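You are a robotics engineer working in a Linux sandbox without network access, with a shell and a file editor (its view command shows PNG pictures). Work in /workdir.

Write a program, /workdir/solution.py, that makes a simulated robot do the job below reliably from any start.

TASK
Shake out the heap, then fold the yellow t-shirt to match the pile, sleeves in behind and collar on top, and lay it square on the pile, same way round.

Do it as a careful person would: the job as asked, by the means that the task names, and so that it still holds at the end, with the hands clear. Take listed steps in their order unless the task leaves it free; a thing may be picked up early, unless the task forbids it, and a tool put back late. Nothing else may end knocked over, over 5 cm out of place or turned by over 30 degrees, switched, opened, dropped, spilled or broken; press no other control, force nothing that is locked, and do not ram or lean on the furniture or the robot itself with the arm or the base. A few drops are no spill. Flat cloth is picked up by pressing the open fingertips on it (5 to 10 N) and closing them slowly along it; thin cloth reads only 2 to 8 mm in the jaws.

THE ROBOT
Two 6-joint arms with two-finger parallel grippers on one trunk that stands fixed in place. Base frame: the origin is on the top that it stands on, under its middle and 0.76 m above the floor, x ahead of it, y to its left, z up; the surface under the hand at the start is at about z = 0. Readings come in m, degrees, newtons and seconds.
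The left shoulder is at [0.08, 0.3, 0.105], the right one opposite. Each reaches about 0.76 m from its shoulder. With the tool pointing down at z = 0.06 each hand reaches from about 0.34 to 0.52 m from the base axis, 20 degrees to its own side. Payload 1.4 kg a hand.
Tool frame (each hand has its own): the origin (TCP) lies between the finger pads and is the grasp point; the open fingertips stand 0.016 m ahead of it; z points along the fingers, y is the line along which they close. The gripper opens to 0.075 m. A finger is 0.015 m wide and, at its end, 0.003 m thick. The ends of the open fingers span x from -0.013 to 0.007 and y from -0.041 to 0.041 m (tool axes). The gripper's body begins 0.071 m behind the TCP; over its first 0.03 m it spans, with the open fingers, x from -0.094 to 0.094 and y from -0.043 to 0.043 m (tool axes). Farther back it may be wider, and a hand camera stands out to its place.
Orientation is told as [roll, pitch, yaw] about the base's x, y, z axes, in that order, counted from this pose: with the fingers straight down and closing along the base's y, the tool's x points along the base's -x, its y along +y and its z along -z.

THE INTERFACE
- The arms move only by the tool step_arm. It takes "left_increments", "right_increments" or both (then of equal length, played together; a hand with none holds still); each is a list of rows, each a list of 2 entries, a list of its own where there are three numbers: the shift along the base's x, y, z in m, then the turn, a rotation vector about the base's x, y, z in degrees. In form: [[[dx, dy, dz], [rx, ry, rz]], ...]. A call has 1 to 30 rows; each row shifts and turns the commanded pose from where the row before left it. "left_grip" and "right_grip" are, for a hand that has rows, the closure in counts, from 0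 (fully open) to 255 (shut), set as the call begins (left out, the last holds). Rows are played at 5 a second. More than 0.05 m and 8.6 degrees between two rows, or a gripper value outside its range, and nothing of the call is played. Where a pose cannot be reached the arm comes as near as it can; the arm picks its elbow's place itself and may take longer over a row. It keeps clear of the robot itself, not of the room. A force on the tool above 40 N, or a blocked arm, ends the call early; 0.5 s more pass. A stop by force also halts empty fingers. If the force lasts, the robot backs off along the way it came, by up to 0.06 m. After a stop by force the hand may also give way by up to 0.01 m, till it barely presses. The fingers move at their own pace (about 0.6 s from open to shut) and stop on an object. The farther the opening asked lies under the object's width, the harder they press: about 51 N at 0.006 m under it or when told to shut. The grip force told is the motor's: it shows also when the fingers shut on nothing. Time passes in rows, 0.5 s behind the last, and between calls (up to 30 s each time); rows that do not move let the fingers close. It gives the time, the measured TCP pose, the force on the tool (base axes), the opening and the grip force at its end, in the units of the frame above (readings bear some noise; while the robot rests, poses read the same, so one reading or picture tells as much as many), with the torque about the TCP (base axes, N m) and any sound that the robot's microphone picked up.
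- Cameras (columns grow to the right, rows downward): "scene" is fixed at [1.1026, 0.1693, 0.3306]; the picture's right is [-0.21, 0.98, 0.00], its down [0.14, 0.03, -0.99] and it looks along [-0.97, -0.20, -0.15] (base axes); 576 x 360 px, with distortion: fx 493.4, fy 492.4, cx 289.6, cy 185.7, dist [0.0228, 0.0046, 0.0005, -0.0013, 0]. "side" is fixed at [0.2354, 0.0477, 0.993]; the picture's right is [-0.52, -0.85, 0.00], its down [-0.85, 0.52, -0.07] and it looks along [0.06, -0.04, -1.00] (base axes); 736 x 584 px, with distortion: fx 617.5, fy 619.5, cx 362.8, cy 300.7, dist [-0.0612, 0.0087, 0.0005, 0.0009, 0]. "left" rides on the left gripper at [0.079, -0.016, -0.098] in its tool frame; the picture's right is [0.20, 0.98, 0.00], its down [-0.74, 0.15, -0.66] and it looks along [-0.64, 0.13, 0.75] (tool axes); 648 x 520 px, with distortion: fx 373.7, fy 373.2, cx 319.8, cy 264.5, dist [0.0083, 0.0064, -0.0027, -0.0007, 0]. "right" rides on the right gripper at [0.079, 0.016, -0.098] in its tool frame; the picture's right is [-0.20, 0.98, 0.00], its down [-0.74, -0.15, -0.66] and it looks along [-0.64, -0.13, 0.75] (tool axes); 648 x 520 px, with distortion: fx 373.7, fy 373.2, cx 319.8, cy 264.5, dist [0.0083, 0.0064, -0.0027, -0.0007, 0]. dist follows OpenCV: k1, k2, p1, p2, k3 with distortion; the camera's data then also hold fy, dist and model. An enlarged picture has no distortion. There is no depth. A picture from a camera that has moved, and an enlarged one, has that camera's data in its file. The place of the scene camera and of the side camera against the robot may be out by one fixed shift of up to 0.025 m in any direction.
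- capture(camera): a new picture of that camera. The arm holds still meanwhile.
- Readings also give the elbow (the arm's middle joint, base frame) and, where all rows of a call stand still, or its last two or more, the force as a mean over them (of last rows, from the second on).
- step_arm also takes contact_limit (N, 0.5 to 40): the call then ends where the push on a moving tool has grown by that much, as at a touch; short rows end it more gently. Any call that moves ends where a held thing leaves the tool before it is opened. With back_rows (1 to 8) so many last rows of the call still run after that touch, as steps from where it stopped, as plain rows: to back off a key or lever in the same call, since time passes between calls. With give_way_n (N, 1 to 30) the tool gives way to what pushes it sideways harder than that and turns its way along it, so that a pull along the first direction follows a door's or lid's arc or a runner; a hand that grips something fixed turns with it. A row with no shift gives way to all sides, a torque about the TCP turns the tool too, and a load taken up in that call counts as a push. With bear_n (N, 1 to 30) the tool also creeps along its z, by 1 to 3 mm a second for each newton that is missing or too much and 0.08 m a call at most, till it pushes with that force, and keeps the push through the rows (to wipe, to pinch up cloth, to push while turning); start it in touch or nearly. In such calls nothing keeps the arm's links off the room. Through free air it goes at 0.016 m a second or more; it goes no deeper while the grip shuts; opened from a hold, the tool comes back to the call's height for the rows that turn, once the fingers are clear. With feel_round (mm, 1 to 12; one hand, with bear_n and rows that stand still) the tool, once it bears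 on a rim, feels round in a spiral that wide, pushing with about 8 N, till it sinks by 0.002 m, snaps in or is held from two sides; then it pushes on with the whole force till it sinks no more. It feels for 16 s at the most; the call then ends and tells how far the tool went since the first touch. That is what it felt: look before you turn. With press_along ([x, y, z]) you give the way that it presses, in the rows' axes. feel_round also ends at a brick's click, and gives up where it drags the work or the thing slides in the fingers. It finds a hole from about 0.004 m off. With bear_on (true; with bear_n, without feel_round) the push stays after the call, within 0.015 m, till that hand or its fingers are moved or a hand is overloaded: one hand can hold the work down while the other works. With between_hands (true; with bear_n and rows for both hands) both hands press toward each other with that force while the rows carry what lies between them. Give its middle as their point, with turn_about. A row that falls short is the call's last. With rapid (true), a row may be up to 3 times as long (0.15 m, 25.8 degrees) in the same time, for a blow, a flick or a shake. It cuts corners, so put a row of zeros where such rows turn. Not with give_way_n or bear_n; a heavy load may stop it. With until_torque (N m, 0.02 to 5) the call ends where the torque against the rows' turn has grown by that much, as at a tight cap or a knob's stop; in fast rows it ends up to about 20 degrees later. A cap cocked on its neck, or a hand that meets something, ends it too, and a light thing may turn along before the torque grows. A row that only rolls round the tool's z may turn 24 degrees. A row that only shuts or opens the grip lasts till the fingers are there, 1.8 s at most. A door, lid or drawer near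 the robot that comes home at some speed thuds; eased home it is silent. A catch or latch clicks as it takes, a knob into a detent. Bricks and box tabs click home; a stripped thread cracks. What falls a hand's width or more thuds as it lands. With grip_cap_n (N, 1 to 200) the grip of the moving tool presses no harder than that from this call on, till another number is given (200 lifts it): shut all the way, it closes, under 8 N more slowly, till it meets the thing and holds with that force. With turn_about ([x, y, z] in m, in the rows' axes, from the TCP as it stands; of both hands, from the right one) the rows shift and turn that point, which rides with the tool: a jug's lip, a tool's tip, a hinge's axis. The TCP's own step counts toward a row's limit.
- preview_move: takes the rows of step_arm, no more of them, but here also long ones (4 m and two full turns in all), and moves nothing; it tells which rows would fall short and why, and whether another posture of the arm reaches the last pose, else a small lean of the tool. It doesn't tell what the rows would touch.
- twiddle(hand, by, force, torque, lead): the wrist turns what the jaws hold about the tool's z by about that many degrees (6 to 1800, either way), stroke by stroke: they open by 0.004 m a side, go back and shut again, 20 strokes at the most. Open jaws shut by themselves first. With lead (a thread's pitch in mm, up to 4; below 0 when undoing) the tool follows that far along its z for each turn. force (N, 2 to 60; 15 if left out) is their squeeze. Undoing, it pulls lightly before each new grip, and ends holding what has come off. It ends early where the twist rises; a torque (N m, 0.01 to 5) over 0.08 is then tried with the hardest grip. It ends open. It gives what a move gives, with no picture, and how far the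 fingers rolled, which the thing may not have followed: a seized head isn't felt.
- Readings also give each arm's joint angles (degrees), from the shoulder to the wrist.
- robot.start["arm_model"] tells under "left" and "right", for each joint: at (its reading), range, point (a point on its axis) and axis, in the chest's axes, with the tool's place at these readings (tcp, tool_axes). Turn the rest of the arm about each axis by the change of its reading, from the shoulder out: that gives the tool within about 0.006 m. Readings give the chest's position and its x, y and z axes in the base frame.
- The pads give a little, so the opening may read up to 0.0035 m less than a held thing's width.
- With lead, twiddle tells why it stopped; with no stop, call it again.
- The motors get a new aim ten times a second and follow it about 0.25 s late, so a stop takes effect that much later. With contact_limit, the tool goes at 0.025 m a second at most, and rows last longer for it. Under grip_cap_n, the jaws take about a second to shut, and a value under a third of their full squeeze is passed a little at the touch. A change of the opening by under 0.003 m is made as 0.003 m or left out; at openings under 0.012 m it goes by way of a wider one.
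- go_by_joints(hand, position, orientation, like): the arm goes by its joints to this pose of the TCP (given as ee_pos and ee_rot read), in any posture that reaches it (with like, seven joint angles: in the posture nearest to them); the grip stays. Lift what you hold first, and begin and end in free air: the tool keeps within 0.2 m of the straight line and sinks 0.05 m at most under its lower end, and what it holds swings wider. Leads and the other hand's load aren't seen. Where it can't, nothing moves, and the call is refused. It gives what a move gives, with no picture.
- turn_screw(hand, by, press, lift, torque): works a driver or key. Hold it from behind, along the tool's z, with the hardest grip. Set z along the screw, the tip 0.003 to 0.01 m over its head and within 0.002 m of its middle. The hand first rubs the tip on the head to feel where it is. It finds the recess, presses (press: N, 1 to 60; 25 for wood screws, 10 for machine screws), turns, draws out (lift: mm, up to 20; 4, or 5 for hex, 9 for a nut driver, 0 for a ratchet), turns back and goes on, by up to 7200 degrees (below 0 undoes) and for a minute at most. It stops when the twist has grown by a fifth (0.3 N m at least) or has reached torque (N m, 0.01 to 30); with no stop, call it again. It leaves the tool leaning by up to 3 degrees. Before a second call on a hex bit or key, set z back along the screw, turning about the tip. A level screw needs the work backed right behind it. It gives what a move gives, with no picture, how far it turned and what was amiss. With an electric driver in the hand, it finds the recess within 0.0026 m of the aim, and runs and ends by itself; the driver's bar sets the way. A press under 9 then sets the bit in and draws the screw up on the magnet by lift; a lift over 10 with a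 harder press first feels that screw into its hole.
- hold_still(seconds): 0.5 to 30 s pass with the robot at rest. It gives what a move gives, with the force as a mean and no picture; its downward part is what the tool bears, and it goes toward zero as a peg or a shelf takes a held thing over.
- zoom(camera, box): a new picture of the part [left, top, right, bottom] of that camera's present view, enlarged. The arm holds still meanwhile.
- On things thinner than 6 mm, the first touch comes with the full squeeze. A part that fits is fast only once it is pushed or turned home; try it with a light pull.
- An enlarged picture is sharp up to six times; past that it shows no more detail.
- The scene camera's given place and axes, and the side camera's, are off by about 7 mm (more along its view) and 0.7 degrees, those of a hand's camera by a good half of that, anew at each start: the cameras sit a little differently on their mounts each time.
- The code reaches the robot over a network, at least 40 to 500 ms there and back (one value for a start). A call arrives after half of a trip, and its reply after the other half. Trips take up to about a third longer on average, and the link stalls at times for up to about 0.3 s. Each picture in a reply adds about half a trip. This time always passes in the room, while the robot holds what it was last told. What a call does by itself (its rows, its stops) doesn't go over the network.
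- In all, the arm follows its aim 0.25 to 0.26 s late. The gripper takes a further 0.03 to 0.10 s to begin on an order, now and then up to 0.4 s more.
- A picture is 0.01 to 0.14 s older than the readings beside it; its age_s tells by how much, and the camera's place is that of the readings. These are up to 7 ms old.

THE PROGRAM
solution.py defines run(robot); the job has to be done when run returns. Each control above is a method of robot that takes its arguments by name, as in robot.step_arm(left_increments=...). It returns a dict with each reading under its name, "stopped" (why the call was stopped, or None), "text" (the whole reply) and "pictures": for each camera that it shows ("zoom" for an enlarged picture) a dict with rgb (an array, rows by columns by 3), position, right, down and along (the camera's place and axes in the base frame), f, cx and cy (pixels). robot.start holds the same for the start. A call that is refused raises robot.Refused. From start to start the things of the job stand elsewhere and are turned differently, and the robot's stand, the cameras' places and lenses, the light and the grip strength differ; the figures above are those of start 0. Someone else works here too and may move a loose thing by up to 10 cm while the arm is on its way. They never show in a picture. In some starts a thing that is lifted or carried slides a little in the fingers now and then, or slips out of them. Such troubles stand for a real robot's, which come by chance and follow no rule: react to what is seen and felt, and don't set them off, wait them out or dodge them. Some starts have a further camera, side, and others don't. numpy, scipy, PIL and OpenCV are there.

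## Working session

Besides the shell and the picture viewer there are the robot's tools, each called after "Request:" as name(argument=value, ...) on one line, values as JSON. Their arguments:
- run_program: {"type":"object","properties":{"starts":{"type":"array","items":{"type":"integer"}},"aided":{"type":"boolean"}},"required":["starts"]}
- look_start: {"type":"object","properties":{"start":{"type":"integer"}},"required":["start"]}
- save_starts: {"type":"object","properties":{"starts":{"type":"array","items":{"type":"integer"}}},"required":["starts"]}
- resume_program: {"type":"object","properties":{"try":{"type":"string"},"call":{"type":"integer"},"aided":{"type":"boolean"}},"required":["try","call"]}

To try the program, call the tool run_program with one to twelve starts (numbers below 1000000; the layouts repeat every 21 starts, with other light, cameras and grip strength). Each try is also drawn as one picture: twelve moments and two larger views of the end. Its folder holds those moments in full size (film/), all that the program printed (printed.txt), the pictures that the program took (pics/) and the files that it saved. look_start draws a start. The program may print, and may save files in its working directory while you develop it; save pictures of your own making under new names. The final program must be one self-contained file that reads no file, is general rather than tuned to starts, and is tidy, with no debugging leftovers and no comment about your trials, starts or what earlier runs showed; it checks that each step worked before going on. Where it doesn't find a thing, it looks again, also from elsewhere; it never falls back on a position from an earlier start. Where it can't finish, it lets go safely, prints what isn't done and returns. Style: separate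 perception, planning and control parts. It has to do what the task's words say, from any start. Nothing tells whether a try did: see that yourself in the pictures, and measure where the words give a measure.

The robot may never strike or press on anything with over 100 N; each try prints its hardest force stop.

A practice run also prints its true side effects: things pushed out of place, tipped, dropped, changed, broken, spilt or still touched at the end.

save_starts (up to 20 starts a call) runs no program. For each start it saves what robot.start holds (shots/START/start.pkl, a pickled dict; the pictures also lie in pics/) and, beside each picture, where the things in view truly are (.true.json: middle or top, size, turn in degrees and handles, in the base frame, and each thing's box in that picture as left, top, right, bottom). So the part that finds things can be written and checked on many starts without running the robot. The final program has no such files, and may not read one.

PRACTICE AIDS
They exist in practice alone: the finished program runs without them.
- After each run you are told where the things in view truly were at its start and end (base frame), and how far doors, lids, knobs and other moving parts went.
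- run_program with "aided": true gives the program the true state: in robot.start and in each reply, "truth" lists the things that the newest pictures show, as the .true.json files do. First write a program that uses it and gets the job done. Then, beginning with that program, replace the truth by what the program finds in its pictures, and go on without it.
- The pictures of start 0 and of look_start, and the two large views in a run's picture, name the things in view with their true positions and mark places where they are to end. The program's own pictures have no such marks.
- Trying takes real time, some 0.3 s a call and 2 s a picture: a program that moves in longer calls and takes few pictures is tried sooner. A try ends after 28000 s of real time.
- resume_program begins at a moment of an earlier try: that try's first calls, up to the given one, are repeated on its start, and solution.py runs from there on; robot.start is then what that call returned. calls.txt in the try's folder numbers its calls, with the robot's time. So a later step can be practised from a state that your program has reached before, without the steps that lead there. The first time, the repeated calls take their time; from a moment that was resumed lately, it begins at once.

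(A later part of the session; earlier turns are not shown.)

```bash
cd /workdir/dev; sed -n 341,660p src/b_perception.py
```

```text
        index = (first + np.arange((last - first) % len(border) + 1)) % len(border)
        ends = border[[first, last]]
        length, chord = norm(ends[1] - ends[0]), Frame(ends[0], angle_of(ends[1] - ends[0]))
        crooked = np.abs(chord.local(border[index])[:, 1]).max()
        if not 0.2 < length < 0.36 or crooked > 0.03 or len(index) * CELL > 1.2 * length:
            continue
        sense = 1 if inward[index].sum(0) @ chord.axes[1] > 0 else -1
        into = sense * chord.axes[1]
        beyond = border[[first - 18, (last + 18) % len(border)]] - ends
        turns = np.degrees(np.arctan2(beyond @ into, (beyond @ chord.axes[0]) * (-1, 1)))
        stitch = max(np.median(sample(shade, border[index[5:-5]] + d * into)) for d in np.arange(0.009, 0.014, 0.0015))
        merit = (np.clip(turns / 80, -1, 1).sum() - abs(length - 0.29) / 0.2 - crooked / 0.04
                 + 0.5 * np.clip(stitch / 0.02, 0, 1))
        if collar.merit > COLLAR_SHOWS:
            merit += np.clip((collar.frame.local(ends.mean(0))[0] - 0.27) / 0.08, -2, 0.5)
        edges.append(Edge(merit, ends[::sense]))
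    return sorted(edges, key=lambda edge: -edge.merit)


Folded = namedtuple("Folded", "frame seen misfit sure")


def find_folded(mask, hidden, light, angles=range(0, 360, 30)):
    """A folded shirt's frame, the share of its outline that is seen, the misfit there, and
    whether its neckline bears the direction out."""
    depth, known = depth_in(mask) * CELL, (~grown(hidden, 3)).astype(np.float32)

    def frame_at(x):
        return Frame(Frame(x[:2] * 0.01, x[2] * 3).world(-FOLDED_MIDDLE), x[2] * 3)

    def gaps(x):
        outline = frame_at(x).world(FOLDED_OUTLINE)
        seen = sample(known, outline)
        return np.r_[np.arctan(sample(depth, outline) / 0.008) * seen, 0.6 * (1 - seen)]

    shade, fits = shade_of(light, mask), []
    for angle in angles:
        fit = optimize.least_squares(gaps, vec(*MAP_PLACES[mask].mean(0) * 100, angle / 3),
                                     jac=lambda x: slopes(gaps, x), max_nfev=15)
        fits.append((fit.cost, frame_at(fit.x)))
    fits = [(cost, frame, neckline_strength(shade, frame)) for cost, frame in sorted(fits, key=lambda f: f[0])[:6]]
    _, frame, neckline = min(fits, key=lambda fit: fit[0] - 500 * min(fit[2], 0.04))
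    outline = frame.world(FOLDED_OUTLINE)
    seen = sample(known, outline) > 0.5
    misfit = np.abs(sample(depth, outline[seen])).mean() if seen.any() else math.inf
    return Folded(frame, seen.mean(), misfit, neckline > 0.025)


def find_pile(scene):
    """The pile's top shirt, or None."""
    labels, light = scene.merged(PILE_TOP - 0.004)
    top = patch_near(closed(labels == PILE_BLUE, 2), vec(0.35, 0), 0.012)
    if top is None:
        return None
    return find_folded(ndimage.binary_fill_holes(top), (labels == UNSEEN) | (labels == SHIRT), light)


def shade_of(light, mask, sizes=(0.8, 4)):
    """How much darker each cell of a garment is than the cloth around it; the sizes are in cells."""
    inner = (~grown(~mask, 2)).astype(np.float32)
    log = np.log(light + 5)
    near, far = (cv2.GaussianBlur(log * inner, (0, 0), s) / (cv2.GaussianBlur(inner, (0, 0), s) + 1e-4)
                 for s in sizes)
    return (far - near) * inner


def neckline_strength(shade, frame, asides=(-0.008, -0.004, 0, 0.004, 0.008)):
    """How plainly the deep front neckline shows below the collar's tips at this frame."""
    a = np.radians(np.linspace(-62, 62, 30))
    depth, width, aside = (g[..., None] for g in np.meshgrid(
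        np.arange(0.046, 0.076, 0.002), (0.044, 0.05, 0.056, 0.062, 0.068), asides))
    arcs = np.stack([depth * np.cos(a), width * np.sin(a) + aside], -1)
    return float(np.median(sample(shade, frame.world(arcs)), -1).max())


def border_place(scene, start, toward, length):
    """The place that far along the silhouette's border from a start."""
    border = smooth_border(scene)
    i = norm(border - start).argmin()
    sense = 1 if (border[(i + 8) % len(border)] - border[i - 8]) @ toward > 0 else -1
    return border[(i + sense * round(length / CELL)) % len(border)]


def inward_at(scene, place):
    """The direction in which one gets deepest into the silhouette from a place."""
    ways = np.array([unit(angle) for angle in range(0, 360, 15)])
    return ways[sample(scene.depth, place + 0.015 * ways).argmax()]


def filling(outline, step=0.01):
    """Points that fill an outline evenly."""
    outline = np.asarray(outline, np.float32)
    grid = np.stack(np.meshgrid(*(np.arange(lo + step / 2, hi, step)
                                  for lo, hi in zip(outline.min(0), outline.max(0)))), -1).reshape(-1, 2)
    return grid[[cv2.pointPolygonTest(outline, tuple(map(float, p)), False) > 0 for p in grid]]


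def extent(points, frame, side, stations):
    """How far points reach to one side of a frame's middle line, at stations along it."""
    u, t = frame.local(points).T
    return np.array([(side * t[np.abs(u - station) < 0.005]).max(initial=0) for station in stations])


def line_through(x, y):
    """The slope and the offset of the line that suits most of the points."""
    i, j = np.triu_indices(len(x), len(x) // 3)
    slope = np.median((y[j] - y[i]) / (x[j] - x[i]))
    return vec(slope, np.median(y - slope * x))


Laid = namedtuple("Laid", "frame length waist whole rumpled")


def lying_length(scene, frame):
    u, t = frame.local(scene.points).T
    return min(u[np.abs(t - lane) < 0.012].max(initial=0) for lane in (-0.05, 0, 0.05))


def wrinkles_on(scene, frame, end, half):
    """How plainly wrinkles show on the chest, down to a distance from the collar and so far to each side."""
    chest = frame.world(filling(mirrored([(0.08, half), (end, half)]), 0.004))
    return np.percentile(np.abs(sample(shade_of(scene.light, scene.shirt, (1.5, 6)), chest)), 97)


def find_laid(scene, collar):
    """The shirt as it lies open: its frame and length; how far it reaches to the narrower side at
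    half its length; the share of the body that is there; and how plainly wrinkles show on the chest."""
    frame = Frame(collar.frame.origin, angle_of(scene.centre - collar.frame.origin))
    for _ in range(3):
        stations = np.arange(0.22, max(lying_length(scene, frame) - 0.045, 0.3), 0.01)
        left, right = (extent(scene.points, frame, side, stations) for side in (1, -1))
        frame = Frame(frame.origin, frame.angle + math.degrees(np.median((left - right) / 2 / stations)))
    length = lying_length(scene, frame)
    body = BODY_FILLING[BODY_FILLING[:, 0] < length]
    return Laid(frame, length, min(extent(scene.points, frame, side, [SHIRT_LENGTH / 2])[0] for side in (1, -1)),
                np.mean(sample(scene.depth, frame.world(body)) > -0.004) if len(body) else 0,
                wrinkles_on(scene, frame, 0.26, 0.1))


BODY_FILLING = filling(mirrored(TOP_EDGE[:4] + [(0.03, 0.1), (0.2, 0.145), (SHIRT_LENGTH, 0.135), (SHIRT_LENGTH, 0)]))
Package = namedtuple("Package", "frame length width stray misfit bare neck rumpled")


def find_package(scene, angle):
    """The folded shirt on the pile: its frame, set about its middle as that of the pile is; its size; the
    most by which anything sticks out; how far its outline is from that of the pile's shirts; how wide a
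    strip of the pile it leaves bare; how far its neck lies off its middle; and how plainly wrinkles show.
    Where its outline is hidden it is taken to be as wished."""
    hidden = scene.labels == UNSEEN
    folded = find_folded(scene.shirt, hidden, scene.light, [angle])
    wished = resample(FOLDED_OUTLINE, CELL)
    border = np.vstack([folded.frame.local(scene.border[scene.seen]),
                        wished[sample(grown(hidden, 3), folded.frame.world(wished)) > 0.5]])
    low, high = np.percentile(border, (2, 98), axis=0)
    stray = np.abs(np.percentile(border, (0, 100), axis=0) - np.percentile(border, (5, 95), axis=0)).max()
    frame = Frame(folded.frame.world((low + high) / 2 - FOLDED_MIDDLE), folded.frame.angle)
    pile = opened(scene.merged(PILE_TOP - 0.01)[0] == PILE_BLUE, 2) & (norm(MAP_PLACES - scene.centre) < 0.25)
    return Package(frame, *(high - low), stray, folded.misfit, max(depth_in(pile).max(), 0) * 2 * CELL,
                   find_neck(shade_of(scene.light, scene.shirt), frame)[0], wrinkles_on(scene, frame, 0.2, 0.062))


Halved = namedtuple("Halved", "frame length flanks crooked neckline rumpled")


def find_neck(shade, frame):
    """How far the front neckline lies to the left of a frame's middle line, and how plainly it shows."""
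    asides = np.arange(-0.04, 0.041, 0.002)
    strengths = [max(neckline_strength(shade, Frame(frame.world((u, aside)), frame.angle), (0,)) for u in (-0.02, 0, 0.02))
                 for aside in asides]
    return asides[np.argmax(ndimage.gaussian_filter1d(strengths, 1.5))] * (max(strengths) > FRONT_SHOWS), max(strengths)


def find_halved(scene, angle):
    """The shirt with its lower half behind its upper one, lying at about this angle: its frame, set about
    its middle as that of the pile is; its length; how far its crease runs to each side of the collar;
    how crooked that is; and how plainly the neckline shows, and wrinkles on the chest."""
    frame, lanes = Frame(scene.centre, angle).ahead(-0.12), np.arange(-0.11, 0.111, 0.005)
    for _ in range(4):
        crease = extent(scene.points, Frame(frame.origin, frame.angle - 90), 1, -lanes)
        slope, offset = line_through(lanes, crease)
        crooked = np.percentile(np.abs(crease - offset - slope * lanes), 90)
        frame = Frame(frame.world((offset - FOLDED_LENGTH, 0)), frame.angle - math.degrees(math.atan(slope)))
        flanks = vec(*(extent(scene.points, frame, side, [FOLDED_LENGTH - 0.018])[0] for side in (1, -1)))
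        frame = Frame(frame.world((0, (flanks[0] - flanks[1]) / 2)), frame.angle)
    u, t = frame.local(scene.points).T
    length = FOLDED_LENGTH - u[np.abs(t) < 0.09].min(initial=FOLDED_LENGTH) - CELL
    aside, neckline = find_neck(shade_of(scene.light, scene.shirt), frame)
    return Halved(Frame(frame.world(((FOLDED_LENGTH - length) / 2, aside)), frame.angle), length,
                  flanks.mean() + vec(-aside, aside), crooked, neckline, wrinkles_on(scene, frame, 0.2, 0.1))


def well_halved(halved, strict):
    leeway = 1 if strict else 1.5
    return (abs(halved.length - FOLDED_LENGTH) < 0.022 * leeway and halved.crooked < 0.012 * leeway
            and halved.rumpled < 0.13 * leeway and halved.flanks.min() > 0.11 and halved.neckline > FRONT_SHOWS)


def overhang(labels, places, outward):
    """How far the shirt reaches beyond these places of the pile's edge; not a number where that is
    hidden, or where it falls short and the pile does not show in its stead."""
    steps = np.arange(-0.07, 0.071, CELL)
    probes = places[:, None] + steps[:, None] * outward
    cloth, hidden, pile = (sample(mask, probes) > 0.5 for mask in (
        opened(labels == SHIRT, 1), grown(labels == UNSEEN, 4), opened(labels >= PILE_BLUE, 1)))
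    last = (cloth * np.arange(len(steps))).max(1)
    beyond = np.arange(len(steps)) - last[:, None]
    unsure = (hidden & (beyond >= 0) & (beyond < 4)).any(1) & (steps[last] < 0.01)
    unsure |= ~(pile & (beyond > 0) & (beyond < 6)).any(1) & (steps[last] < -0.012)
    return np.where(unsure, np.nan, steps[last])


Overhangs = namedtuple("Overhangs", "far near crease collar neck")
STATIONS, LANES = np.linspace(0.04, 0.2, 16), np.linspace(-0.066, 0.066, 12)


def find_overhangs(scene, pile, side):
    """How far the folded shirt's edges lie beyond those of the pile: the far side and the near one, from
    the collar on; the crease and the collar's end, from the far side on; and how far its neck lies
    toward the near side."""
    half = np.interp(STATIONS, *np.array(FOLDED[4:6]).T)
    sides = [overhang(scene.labels, pile.world(np.c_[STATIONS, sign * half]), sign * pile.axes[1]) for sign in (-side, side)]
    ends = [overhang(scene.labels, pile.world([(u, side * t) for t in LANES]), sign * pile.axes[0])
            for u, sign in ((FOLDED_LENGTH, 1), (0.008, -1))]
    return Overhangs(*sides, *ends, side * find_neck(shade_of(scene.light, scene.labels == SHIRT), pile)[0])


def worst_of(overhangs):
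    """How far a folded shirt is from lying as those of the pile do: over 1 if it is too far."""
    edges = np.abs(overhangs.far), overhangs.near, np.abs(overhangs.crease), np.abs(overhangs.collar) - 0.006
    return max(abs(overhangs.neck), *(np.sort(np.nan_to_num(edge))[-2] for edge in edges)) / 0.022


def untidiness(package, pile):
    """How far a folded shirt is from being like those of the pile and square on it: over 1 if it is too far."""
    return max(abs(package.length - FOLDED_LENGTH) / 0.025, abs(package.width - FOLDED_WIDTH) / 0.027,
               package.stray / 0.016, package.misfit / 0.008, package.bare / 0.03, abs(package.neck) / 0.03,
               package.rumpled / 0.145, norm(package.frame.world(FOLDED_MIDDLE) - pile.world(FOLDED_MIDDLE)) / 0.04,
               abs(wrap(package.frame.angle - pile.angle)) / 12)


def folded_mask(frame):
    mask = np.zeros(MAP_SHAPE, np.uint8)
    cv2.fillPoly(mask, [np.round(cell_of(frame.world(FOLDED_OUTLINE))[:, ::-1]).astype(np.int32)], 1)
    return mask > 0


def offset_seen(scene, view, place, sag):
    """How far a close view shows the cloth near a place from where the scene has it, and the misfit left."""
    half, search, band = 60, 25, 0.008
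    labels = view.laid(view.labels, scene.z + sag)
    near = np.clip(depth_in(closed(labels == SHIRT, 2)) * CELL, -band, band)
    spread = 0.03 + 0.5 * max(sample(scene.depth, place[None])[0], 0)
    weight = (~grown(labels == UNSEEN, 4) * np.where(np.abs(near) < band, 1, 0.1)
              * np.exp(-0.5 * (norm(MAP_PLACES - place) / spread) ** 2))
    row, column = np.round(cell_of(place)).astype(int)

    def window(grid, size):
        return cv2.getRectSubPix(grid.astype(np.float32), (2 * size + 1,) * 2, (float(column), float(row)))

    weight = window(weight, half)
    cost = cv2.matchTemplate(window(np.clip(scene.depth, -band, band), half + search), window(near, half),
                             cv2.TM_SQDIFF, mask=np.sqrt(weight)) / (weight.sum() + 1e-6)
    offsets = (search - np.moveaxis(np.indices(cost.shape), 0, -1)) * CELL
    best = np.unravel_index((cost + 4e-6 * np.log1p((norm(offsets) / 0.012) ** 2)).argmin(), cost.shape)
    return offsets[best], math.sqrt(max(cost[best], 0))


class Room:
    """What is known of the table: where its top ends and where the pile and other things stand."""

    def __init__(self):
        self.labels = np.zeros(MAP_SHAPE, np.uint8)
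        self.edge = self.pile = None

    def learn(self, scene):
        fresh = scene.labels != UNSEEN
        if scene.shirt is not None:
            fresh &= ~grown(scene.shirt, 4)
        self.labels[fresh] = scene.labels[fresh]
        self._measure()

    def learn_pile(self, frame):
        self.labels[folded_mask(frame)] = PILE_BLUE
        self._measure()

    def _measure(self):
        beyond = opened(closed((self.labels == OTHER) | (self.labels == SHIRT), 2), 10)
        self.edge = -depth_in(beyond) * CELL
        self.pile = -depth_in(opened(closed(self.labels >= PILE_BLUE, 3), 5)) * CELL

    def pile_place(self):
        return MAP_PLACES[self.pile < 0].mean(0) if (self.pile < 0).any() else None

    def free(self, places):
        """Whether the fingers can be set on the table at these places."""
        return (sample(self.edge, places) > 0.015) & (sample(self.pile, places) > PILE_BERTH)

    def ground(self, place):
        """The height of what cloth lies on at a place."""
        return PILE_TOP * (sample(self.pile, place[None])[0] < -0.01)

    def cramped(self, places):
        """How badly the pile or the table's edge is in the way of fingers at these places."""
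        return ((np.maximum(PILE_BERTH + 0.015 - sample(self.pile, places), 0) / 0.01) ** 2
                + (np.clip(0.03 - sample(self.edge, places), 0, 0.1) / 0.015) ** 2)

    def hazard(self, places):
        """How bad it is for cloth to lie at these places."""
        return (np.clip((0.015 - sample(self.edge, places)) / 0.03, 0, 4)
                + 1.5 * np.clip((0.015 - sample(self.pile, places)) / 0.03, 0, 2))
```

```bash
cd /workdir/dev; cat src/c_planning.py
```

```text
# ======================================================================================
# Planning
# ======================================================================================
# A waypoint is (x, y, z, heading, tilt, roll) of the fingertips. A leg is one hand's waypoints from
# its grip to where it lets go; a path is a leg in small steps, with two more before it and after it.

# One pinch with one or both hands and what follows it. aloft: what is done at the paths' top;
# rides: the paths belong to the cloth, and go along if it is found a little off; z: where its edges end;
# thick: the least that the fingers should then hold; flips: whether it turns the shirt over, if that is known.
Move = namedtuple("Move", "paths opening aloft rides z thick flips", defaults=[0, None])
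GO_ON, REST, SHAKE, AIM = range(4)

GRIP, RELEASE = 2, -3                       # where a path takes the cloth and where it lets go
HOVER, ARM_GAP, FEASIBLE = 0.05, 0.03, 9
LAY_X = 0.15
FAR_REACH = ((0.12, 0.18, 0.25, 0.31, 0.38), (0.778, 0.776, 0.762, 0.738, 0.705))   # by height
SHOULDER_RUN = 0.08
ASLANT, SPLAY = 40, 30
TWO_LAYERS = 0.003

# Halving: where the hands take the shirt, and their way down as (u, z, lean).
WAIST, WAIST_HALF, WAIST_BITE = 0.222, 0.112, 0.034
HALVING = ((-0.02, 0.24, 5), (-0.005, 0.205, 10), (0.07, 0.16, 15), (0.15, 0.08, 20), (0.195, 0.035, 25), (0.212, 0.014, 25))

# Wrapping: where the hands take the halved shirt and leave it, and their way down as (distance across
# the pile from where they leave it, distance toward the collar, height over the pile, lean).
# Where the arms cannot go the whole distance across, they lead by a share of what is missing further up.
FLANK_U, FLANK_HALF, FLANK_LINE, FLANK_END, FLANK_BITE = 0.1225, 0.07, 0.087, 0.07, 0.055
WRAPPING = ((-0.02, 0.028, 0.335, 30), (0.03, 0.028, 0.27, 30), (0.09, 0.028, 0.205, 30), (0.185, 0.028, 0.165, 30),
            (0.185, 0.028, 0.135, 30), (0.135, 0.016, 0.095, 30), (0.055, 0.004, 0.05, 40), (0, 0.004, 0.021, 45))
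LEAD = 0.55
AIM_GAIN, AIM_LIMITS = 0.7, np.array([(0.035, 0.025), (0.03, 0.06), (0.03, 0.06)])

# How two hands take an edge of the open shirt. inset: from the given places, toward each other;
# margin: how far within the edge the outer fingertip stands; turn: the heading against the way into
# the cloth; slack: how much nearer the hands then come.
Hold = namedtuple("Hold", "inset opening margin turn slack")
BY_TOP, BY_HEM = Hold(0, 0.04, 0.01, 0, 0.01), Hold(0.018, 0.044, -0.008, 80, -0.004)

COLLAR_FIRST = BODY_FILLING[::3] * (1, 1.2)   # the room that the open shirt needs, from its near edge
HEM_FIRST = (SHIRT_LENGTH, 0) - COLLAR_FIRST


def way(xy, z, heading, tilt=0.0, roll=0.0):
    return vec(xy[0], xy[1], z, heading, tilt, roll)


def waypoint_of(xy, z, turn, heading):
    """The waypoint of a tool that is turned so from straight down, with its heading counted near this one."""
    yaw, pitch, roll = Rotation.from_matrix(turn).as_euler("ZYX", degrees=True)
    return way(xy, z, heading + wrap(yaw - heading), -pitch, roll)


def pointing(xy, z, toward, lean, heading):
    """The waypoint of a tool with this heading that is then leant toward a direction."""
    return waypoint_of(xy, z, about(2, toward) @ about(1, -lean) @ about(2, heading - toward), heading)


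def pose_of(waypoint):
    return Pose(waypoint[:3], attitude(*waypoint[3:]))


def raised(waypoint, by):
    return waypoint + vec(0, 0, by, 0, 0, 0)


def backed(hand, waypoint, up):
    """The waypoint raised, and moved away from the arm's foot if it is close to it."""
    out = max(up - HOVER, 0) * np.clip((0.26 - norm(waypoint[:2] - BASE[hand])) / 0.1, 0, 1)
    return waypoint + way(out * unit(bearing(hand, waypoint)), up, 0)


def withdrawn(hand, waypoint, up):
    """The waypoint raised, and drawn back out of the cloth the way that the fingers lean."""
    return backed(hand, waypoint - way(0.03 * pose_of(waypoint).rot[:2, 2], 0, 0), up)


def heading_for(hand, place, heading):
    """The same heading, counted so that the wrist reaches it without passing its stop."""
    return bearing(hand, place) + wrap(heading - bearing(hand, place))


def level_grip(hand, place, heading, slack, z=0.0, wished_tilt=0.0):
    """The waypoint that sets both fingertips on a place with about this heading, and its cost."""
    turn, tilt = np.meshgrid(np.arange(-slack, slack + 1, 5), np.arange(-40, 41, 2))
    heading = heading_for(hand, place, heading) + turn
    rot = attitude(heading, tilt)
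    cost = (np.abs(tilt - wished_tilt) + 1.2 * np.abs(turn) + 0.1 * np.abs(heading - bearing(hand, place))
            + 25 * sum(strain(hand, at(place, z + up), rot) for up in (0, 0.03)))
    best = np.unravel_index(cost.argmin(), cost.shape)
    return way(place, z, heading[best], tilt[best]), cost[best]


def paced(legs, step):
    """The hands' legs, filled in so that no step is longer than this or turns by much."""
    legs = np.array(list(legs.values()))
    paths = [legs[:, 0]]
    for start, end in zip(legs.swapaxes(0, 1), legs.swapaxes(0, 1)[1:]):
        count = math.ceil(max(norm((end - start)[:, :3]).max() / step, norm((end - start)[:, 3:]).max() / 8, 0.1))
        paths += list(np.linspace(start, end, count + 1)[1:])
    return np.stack(paths, 1)


def trouble(hands, paths, room):
    """For each moment of the hands' paths, how badly the arms are strained, or in each other's or the pile's way."""
    total, arms = 0, []
    for hand, path in zip(hands, paths):
        tip, rot = path[..., :3], attitude(*np.moveaxis(path[..., 3:], -1, 0))
        arms.append(balls(hand, tip, rot))
        stretched = np.interp(tip[..., 2], (0.02, 0.08), (44, 28)) - joints_for(hand, tip, rot)[0][..., 2]
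        gripper, radii = arms[-1][..., -len(ARM_BALLS[-1]):, :], BALL_RADII[-len(ARM_BALLS[-1]):]
        on_pile = np.minimum(0.015 - sample(room.pile, gripper[..., :2]), PILE_TOP - gripper[..., 2]) + radii
        total = (total + strain(hand, tip, rot) ** 2 + np.maximum(stretched / 2, 0) ** 2
                 + (np.maximum(200 * on_pile, 0) ** 2).sum(-1))
    if len(arms) == 2:
        gaps = norm(arms[0][..., None, :] - arms[1][..., None, :, :]) - BALL_RADII[:, None] - BALL_RADII
        total = total + (np.maximum(300 * (ARM_GAP - gaps), 0) ** 2
                         + np.maximum(60 * (2 * ARM_GAP - gaps), 0) ** 2).sum((-1, -2))
    return total


def suited(legs, step, room, slack=8):
    """Paths along the legs, with the tools turned and leant as little as keeps them out of trouble, and
    what that costs. The fingertips stay level at the grip, and turn there by about the slack at most."""
    wished = np.array([[backed(hand, path[0], 0.13), backed(hand, path[0], HOVER), *path,
                        withdrawn(hand, path[-1], 0.04), withdrawn(hand, path[-1], 0.11)]
                       for hand, path in zip(legs, paced(legs, step))])
    hands, count = wished.shape[:2]
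    weights = np.tile((0.03, 0.02, 0.02), (count, 1))
    weights[GRIP] = 1.5 / slack, 0.03, 2
    probes = np.vstack([np.zeros(3 * hands), 0.05 * np.eye(3 * hands)]).reshape(-1, hands, 1, 3).swapaxes(0, 1)

    def changed(turns):
        return np.concatenate([np.zeros_like(turns), turns], -1)

    def cost(x):
        turns = x.reshape(hands, count, 3)
        troubles = trouble(legs, wished[:, None] + changed(turns[:, None] + probes), room)
        slope = (troubles[1:] - troubles[0]).reshape(hands, 3, count).swapaxes(1, 2) / 0.05
        bend = np.diff(turns, axis=1)
        return (troubles[0].sum() + ((weights * turns) ** 2).sum() + 0.02 * (bend ** 2).sum(),
                (slope + 2 * weights ** 2 * turns - 0.04 * np.diff(bend, axis=1, prepend=0, append=0)).ravel())

    size = hands * count * 3
    best = optimize.minimize(cost, np.zeros(size), jac=True, method="L-BFGS-B", bounds=[(-80, 80)] * size,
                             options={"maxiter": 80, "ftol": 1e-4})
    paths = wished + changed(best.x.reshape(hands, count, 3))
    return dict(zip(legs, paths)), best.fun / count + math.sqrt(trouble(legs, paths, room).max())


def best_paths(options, step, room, slack=8):
    """The paths for the best of some (cost, legs), or None if the arms can follow none of them."""
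    best = (math.inf, None)
    for cost, legs in sorted(options, key=lambda option: option[0]):
        if cost + 2.5 < best[0]:
            paths, effort = suited(legs, step, room, slack)
            if effort < FEASIBLE and cost + effort < best[0]:
                best = (cost + effort, paths)
    return best[1]


def standing_by(hand, path):
    """A pose in which an idle hand keeps clear of the other arm on its path."""
    other = balls(OTHER_HAND[hand], path[:, :3], attitude(*path[:, 3:].T))
    poses = [links(hand, LOOK_JOINTS[hand] + (SIDE[hand] * out, 0, -up, 0, 0, 0))[-1] for out, up in ((0, 0), (10, 35))]
    return max(poses, key=lambda pose: min(clearance(balls(hand, *pose), other).min(), 0.08))


def viewpoint(hand, target, distance):
    """A pose from which the hand's camera looks as steeply as it can at a point, between the fingers."""
    heading, spin, slant = (g.ravel() for g in np.meshgrid(np.arange(0, 360, 10), np.arange(-180, 180, 15),
                                                           np.arange(0, 51, 5)))
    rots = about(2, heading) @ about(1, -slant) @ about(2, spin) @ attitude(0, -CAMERA_SLANT)
    sight = rots @ about(1, -CAMERA_SLANT) @ vec(0, 0, 1)
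    tips = target - distance * sight - rots @ CAMERA
    q = joints_for(hand, tips, rots)[0]
    cost = (slant + 25 * strain(hand, tips, rots, 0.11) + 0.05 * np.abs(q - LOOK_JOINTS[hand]).sum(1)
            + 1000 * np.maximum(0.11 - tips[:, 2], 0))
    return Pose(tips[cost.argmin()], rots[cost.argmin()]), cost.min()


def awkward(hand, places):
    """How badly a hand gets at places on the table: too near its foot or the post, or too far."""
    reach = norm(places - BASE[hand])
    return ((np.maximum(0.2 - reach, 0) / 0.02) ** 2 + (np.maximum(reach - 0.56, 0) / 0.06) ** 2
            + (np.maximum(0.18 - norm(places - POST), 0) / 0.02) ** 2)


def roomiest(room, footprint, wished, handled):
    """The frame near the wished one in which a footprint lies best on the free table, with the
    places that the hands must get at (hand, u, t) clear of the pile and well in reach."""
    best = (math.inf, wished)
    shifts = np.stack(np.meshgrid(np.arange(-0.06, 0.061, 0.01), np.arange(-0.16, 0.161, 0.01)), -1).reshape(-1, 2)
    for turn in range(-30, 31, 3):
        frame = Frame(wished.origin, wished.angle + turn)
        cost = 10 * room.hazard(frame.world(footprint) + shifts[:, None]).mean(1)
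        cost += (turn / 45) ** 2 + ((shifts / (0.08, 0.2)) ** 2).sum(1)
        for hand, *place in handled:
            places = frame.world(place) + shifts
            cost += awkward(hand, places) + room.cramped(places)
        if cost.min() < best[0]:
            best = (cost.min(), Frame(frame.origin + shifts[cost.argmin()], frame.angle))
    return best[1]


def bite(scene, place, heading, opening, room=None, margin=0.01):
    """The place nearest to this one where both open fingertips stand on the cloth by the margin, and
    on the room's free table if that is given."""
    places = place + (np.moveaxis(np.indices((61, 61)), 0, -1).reshape(-1, 2) - 30) * CELL
    depth = np.minimum(*(sample(scene.depth, places + side * opening / 2 * unit(heading + 90)) for side in (1, -1)))
    cost = norm(places - place) + 5 * np.maximum(margin - depth, 0)
    return places[(cost + (~room.free(places) if room else 0)).argmin()]


def plan_draw(scene, room, corners, favoured, aloft):
    """Lifts the shirt by one of its corners, rather by one in the favoured direction, and draws it out
    across the table."""
    strip = filling([(0, -0.06), (0.1, -0.08), (0.47, -0.08), (0.47, 0.09), (0.1, 0.09), (0, 0.03)], 0.02)
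    lay = roomiest(room, strip, Frame((0.32, -0.235), 90), [("right", 0, 0), ("right", 0.1, 0.06), ("left", 0.37, 0.06)])
    middle, top, near, end = lay.world([(0.3, 0), (0.46, 0), (0.05, 0), (0, 0)])
    options = []
    for corner in corners:
        along, across = sorted(corner.edges, key=lambda e: abs(wrap(e - angle_of(scene.centre - corner.place))))
        place = corner.place + 0.015 * unit(along) + 0.022 * unit(across)
        if not (room.ground(place) or room.free(place[None])[0]):
            continue
        for hand, turn in (("right", 0), ("left", 180)):
            grip, cost = level_grip(hand, place, along + turn, 40, room.ground(place))
            heading = heading_for(hand, end, lay.angle + turn)
            leg = [grip, raised(grip, 0.025), way((place + middle) / 2, 0.3, (grip[3] + heading) / 2)]
            leg += [pointing(xy, highest(hand, xy, z), bearing(hand, xy), 84, heading) for xy, z in ((middle, 0.55), (top, 0.5))]
            leg += [way(near, 0.07, heading), way(end, 0.015, heading)]
            merit = corner.merit + (place - scene.centre) @ favoured - cost / 150 - 0.2 * (hand == "left")
            options.append((-10 * merit, {hand: leg}))
    paths = best_paths(options, 0.049, room, 20)
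    return paths and Move(paths, 0.04, aloft, False, CLOTH_Z)


def shoulder_edges(scene, collar):
    """A place on each shoulder's edge: left and right, looking into the cloth."""
    return np.array([border_place(scene, collar.frame.world((0, side * 0.05)), side * collar.frame.axes[1], SHOULDER_RUN)
                     for side in (1, -1)])


def flank_edges(scene, hem):
    """For each side of a shirt that lies at full length, its shoulder's end and its hem's corner."""
    border = Frame(hem.ends.mean(0), angle_of(hem.ends[0] - hem.ends[1]) - 90).local(scene.border)
    return [np.array([scene.border[norm(border - (border[:, 0].max() - 0.05, side * 0.16)).argmin()], end])
            for side, end in zip((1, -1), hem.ends)]


def end_edges(scene, room):
    """Places near the two ends of the shirt's near edge, where its sleeves lie once it is drawn out."""
    border = scene.border[room.free(scene.border)]
    return [border_place(scene, border[(border @ (-0.7, side)).argmax()], vec(-0.5, -side), 0.035) for side in (1, -1)]


def tip_edges(scene, room):
    """The shirt's farthest tip with each end of its near edge, the longer pair first. If the ends are
    opposite corners of the shirt, these are neighbouring ones."""
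    ends, border = end_edges(scene, room), scene.border[room.free(scene.border)]
    tip = border[(border @ unit(angle_of(ends[0] - ends[1]) - 90)).argmax()]
    return [np.array([tip, end]) for end in sorted(ends, key=lambda end: -norm(end - tip))]


def edge_grips(scene, room, edges, hold, least):
    """The two hands' grips at places of the shirt's edge, the left hand's and the right one's, and half
    the distance at which they then hold it. None if they cannot get at them or that is under the least."""
    across = angle_of(edges[0] - edges[1]) - 90
    grips = {}
    for hand, edge in zip(HANDS, edges):
        edge = edge + hold.inset * unit(across - SIDE[hand] * 90)
        heading = level_grip(hand, edge, across - SIDE[hand] * hold.turn, 60)[0][3]
        grips[hand] = level_grip(hand, bite(scene, edge, heading, hold.opening, room, hold.margin), heading, 10)[0]
    half = (norm(grips["left"][:2] - grips["right"][:2]) - hold.slack) / 2
    if half < least or abs(wrap(across)) > 125 or not room.free([grip[:2] for grip in grips.values()]).all():
        return None
    return grips, half


def below_collar(half):
    """How far below the collar's tips hands hold the top edge, at this distance from its middle."""
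    return 0.014 + np.interp(half, *np.array(TOP_EDGE + SLEEVE[1:3]).T[::-1])


def station(lay, half, choose, radius):
    """Where along a frame the least, the mean or the most of the hands' reaches, as chosen, is the radius."""
    return min(np.arange(0.1, 0.65, 0.005), key=lambda u: abs(
        choose([norm(lay.world((u, SIDE[hand] * half)) - BASE[hand]) for hand in HANDS]) - radius))


def plan_shake(scene, room, edges, hold):
    """Lifts the shirt by two places of its top edge or its hem, shakes it out and draws it onto the
    table toward the robot. None if the hands cannot get at the places."""
    found = edge_grips(scene, room, edges, hold, 0.098)
    if found is None:
        return None
    grips, half = found
    if hold == BY_HEM:
        depth, footprint, later, last_leans = 0.012, HEM_FIRST, (0.4, 0.085), (15, 15)
    else:
        depth, footprint, later, last_leans = below_collar(half), COLLAR_FIRST, (0.42, 0.13), (6, -15)
    handled = [(hand, u, SIDE[hand] * t) for hand in HANDS for u, t in ((depth, half), (WAIST, 0.1), later)]
    lay = roomiest(room, footprint, Frame((LAY_X, 0), 0), handled)
    hanging = SHIRT_LENGTH - depth + 0.025
    aloft = station(lay, half, min, 0.37)
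    far = station(lay, half, max, SHOULDER[0] + math.sqrt((FULL_REACH - 0.015) ** 2 - (hanging - SHOULDER[1]) ** 2))
    stations = ((aloft - 0.03, 0.25, 35), (aloft, 0.5, 84), (far, hanging, 84), (depth + 0.13, 0.13, last_leans[0]),
                (depth + 0.025, 0.065, last_leans[1]), (depth, 0.014, last_leans[1]))
    legs = {hand: [grip, raised(grip, 0.025)]
            + [pointing(lay.world((u, SIDE[hand] * half)), z, lay.angle, lean, lay.angle - SIDE[hand] * hold.turn)
               for u, z, lean in stations] for hand, grip in grips.items()}
    paths = best_paths([(0, legs)], 0.047, room, 20)
    flips = bool((scene.centre - edges[0]) @ unit(angle_of(edges[0] - edges[1]) - 90) < 0)
    return paths and Move(paths, hold.opening, SHAKE, False, CLOTH_Z, flips=flips)


def reaching(hand, place, z, heading, lean):
    """The waypoint of a tool with this heading that leans as wished (a vector on the table, in
    degrees), and besides away from the arm's foot by as much as the arm needs to get there."""
    leans = lean + np.arange(0, 130, 4)[:, None] * unit(bearing(hand, place))
    toward, amount = np.degrees(np.arctan2(leans[:, 1], leans[:, 0])), np.minimum(norm(leans), 84)
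    q = joints_for(hand, at(place, z), about(2, toward) @ about(1, -amount) @ attitude(heading - toward))[0]
    best = (np.minimum(q[:, 2], 42) + np.minimum(80 - np.abs(q[:, 3]), 0) - 0.01 * np.arange(len(leans))).argmax()
    return pointing(place, z, toward[best], amount[best], heading)


def between(start, end):
    """Frames from one to another, both included, that turn by little from each to the next."""
    twist = wrap(end.angle - start.angle)
    return [Frame(start.origin + share * (end.origin - start.origin), start.angle + share * twist)
            for share in np.linspace(0, 1, 2 + int(abs(twist) / 30))]


def within_reach(places, z, back):
    """The hands' places at a height, shifted so that neither is too near its arm's foot or too far. Low
    down they only give way in the direction back, and only in that does one go a little without the other."""
    nearest = np.interp(z, (0.25, 0.32, 0.38), (0.17, 0.21, 0.225))
    farthest = np.interp(z, *FAR_REACH)
    shifts = {hand: np.zeros(2) for hand in HANDS}
    for hand in 4 * HANDS * int(z > 0.12):
        place = places[hand] + shifts[hand]
        reach, outward = norm(place - BASE[hand]), unit(bearing(hand, place))
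        shifts[hand] += (np.clip(reach, nearest, farthest) - reach) * outward if z > 0.25 else (
            back * max(reach - farthest, 0) * max(-outward @ back, 0))
        alone = np.clip((shifts[hand] - shifts[OTHER_HAND[hand]]) @ back, -0.03, 0.03)
        shifts[OTHER_HAND[hand]] = shifts[hand] - alone * back
    return {hand: places[hand] + shifts[hand] for hand in HANDS}


def plan_pair(room, source, half, stations):
    """Paths that take the cloth at two places abreast of a frame, so far from its middle line, and bring
    that frame through stations: (frame, height, the fingers' lean toward its back). None if the arms cannot."""
    if not room.free(source.world([(0, half), (0, -half)])).all():
        return None
    splay = SPLAY * (0.13 - half) / 0.085

    def leg(hand, side, turn):
        def places(frame):
            return {hand: frame.world((0, side * half)), OTHER_HAND[hand]: frame.world((0, -side * half))}

        heading = heading_for(hand, places(source)[hand], source.angle + turn)
        onward = [reaching(hand, within_reach(places(frame), z, frame.axes[0])[hand], z,
                           heading + wrap(frame.angle - source.angle), vec(-lean, -side * splay) @ frame.axes)
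                  for frame, z, lean in stations]
        grip = level_grip(hand, places(source)[hand], heading, 15, 0, np.clip(onward[0][4], -30, 30))[0]
        return np.array([grip, raised(grip, 0.025)] + onward)

    options = []
    for side in (1, -1):
        for legs in itertools.product(*([leg(hand, side * SIDE[hand], turn) for turn in (90, -90)] for hand in HANDS)):
            options.append((np.sqrt(trouble(HANDS, np.array(legs), room)).mean(), dict(zip(HANDS, legs))))
    options.sort(key=lambda option: option[0])
    return best_paths([(0, legs) for rough, legs in options[:3] if rough < min(options[0][0] + 30, 60)], 0.035, room, 12)


def plan_halve(room, laid, goal):
    """Takes the open shirt at two places across its middle, lifts it till both halves hang, and draws it
    down onto the table, ends first, so that it lies at the goal with its lower half behind."""
    source = laid.frame.ahead(WAIST)
    stations = [(source.ahead(-0.05), 0.11, 0)]
    stations += [(frame, HALVING[0][1], 5) for frame in between(source.ahead(-0.15), goal.ahead(HALVING[0][0]))]
    stations += [(goal.ahead(u), z, lean) for u, z, lean in HALVING[1:]]
    halves = np.arange(min(WAIST_HALF, laid.waist - 0.022), 0.06, -0.005)
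    half = next((t for t in halves if room.free(source.world([(0, t), (0, -t)])).all()), 0.06)
    paths = plan_pair(room, source, half, stations)
    return paths and Move(paths, WAIST_BITE, REST, True, HALVED_Z)


def flank(frame, side, t):
    """The frame on a halved shirt's side fold, so far from its middle line, that looks outward."""
    return Frame(frame.world((FLANK_U, side * t)), frame.angle + side * 90)


def near_side(pile):
    """The side of the pile that faces the robot."""
    return min((1, -1), key=lambda side: norm(flank(pile, side, 0.1).origin))


def plan_wrap(room, halved, pile):
    """Takes the halved shirt on the line of one side's fold and lifts it till it hangs. Lays the other
    side on the pile, the body back over that, and the held side behind the body as it comes down."""
    side = near_side(pile)
    source = flank(halved.frame, side, FLANK_LINE)
    farthest = flank(pile, side, FLANK_END - max(WRAPPING)[0]).world([(0, FLANK_HALF), (0, -FLANK_HALF)])
    missing = max(min(max(norm(farthest[::order] - list(BASE.values()))) for order in (1, -1)) - max(FAR_REACH[1]), 0)
    for share in (1, 0.75, 0.5):
        down = [(flank(pile.ahead(-u), side, FLANK_END - share * (d + LEAD * missing * (z > 0.2))), PILE_TOP + z, lean)
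                for d, u, z, lean in WRAPPING]
        stations = [(source.ahead(-0.05), 0.11, 0), (source.ahead(-0.12), 0.26, 10)]
        stations += [(frame, *down[0][1:]) for frame in between(source.ahead(-0.14), down[0][0])] + down[1:]
        paths = plan_pair(room, source, FLANK_HALF, stations)
        if paths:
            return Move(paths, FLANK_BITE, AIM, False, PILE_TOP + FOLDED_Z, TWO_LAYERS)
    return None


def halves_of(*edges):
    """The mean of what is seen in each half of some edges. The other half's stands in for a hidden one."""
    seen = [half[np.isfinite(half)] for half in np.split(np.array(edges), 2, axis=1)]
    return vec(*(half.mean() if len(half) > 2 else np.concatenate(seen + [[0]]).mean() for half in seen))


def corrected(aim, overhangs):
    """The aim for laying the shirt once more, after it came down with these overhangs. An aim is three
    shifts (along the pile, toward the near side): of the whole way down, and of its upper part alone
    for the hand at the collar's end and for the one at the crease."""
    far_ahead, near_ahead = halves_of(overhangs.crease, overhangs.crease, -overhangs.collar)
    whole = vec(-near_ahead, -overhangs.neck)
    across = 2 * (halves_of(overhangs.far - 0.004) - whole[1])
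    across = across.mean() + np.clip(across - across.mean(), -0.012, 0.012)
    change = np.vstack([whole, np.c_[[2 * (near_ahead - far_ahead)] * 2, across]])
    return np.clip(aim + AIM_GAIN * change, -AIM_LIMITS, AIM_LIMITS)


def aimed(paths, room, pile, aim):
    """The hands' way down onto the pile, shifted by as much of an aim as the arms allow."""
    axes, planned = pile.axes * [[1], [near_side(pile)]], np.array(list(paths.values()))
    shifts = np.zeros_like(planned)
    for path, shift in zip(planned, shifts):
        upper = np.interp(path[:, 2] - PILE_TOP, (0.06, 0.13), (0, 1))[:, None]
        shift[:, :2] = (aim[0] + upper * aim[2 if pile.local(path[-1, :2])[0] > FLANK_U else 1]) @ axes
    for i, tips in enumerate((planned + shifts).swapaxes(0, 1)):
        reached = within_reach(dict(zip(paths, tips[:, :2])), tips[0, 2], axes[1])
        shifts[:, i, :2] = [reached[hand] - path[i, :2] for hand, path in paths.items()]
    shares = np.linspace(1, 0, 5)
    troubles = trouble(paths, planned[:, None] + shares[:, None, None] * shifts[:, None], room)
    share = ndimage.minimum_filter1d(shares[(troubles < troubles[-1] + 20).argmax(0)], 3)
    return dict(zip(paths, planned + share[:, None] * shifts))


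def parted(paths):
    """The hands' paths up to the end of their highest stretch, and from there on."""
    heights = next(iter(paths.values()))[:, 2]
    top = np.flatnonzero(heights > heights.max() - 0.001)[-1]
    return ({hand: path[part] for hand, path in paths.items()} for part in (slice(top + 1), slice(top, None)))


def backward(paths):
    return {hand: path[-2::-1] for hand, path in paths.items()}


def halving_place(room, laid):
    """A frame for the halved shirt on the table, aslant so that the hands get at either side's fold."""
    angle = 180 - ASLANT if abs(wrap(laid.frame.angle)) > 90 else ASLANT
    footprint = filling(mirrored([(0, 0.1), (0.05, 0.2), (FOLDED_LENGTH, 0.17)]), 0.02)
    handled = [(hand, FLANK_U + end * FLANK_HALF, side * FLANK_LINE) for hand in HANDS for side in (1, -1) for end in (1, -1)]
    return roomiest(room, footprint, Frame((0.36, 0), angle).ahead(-0.12), handled)
```

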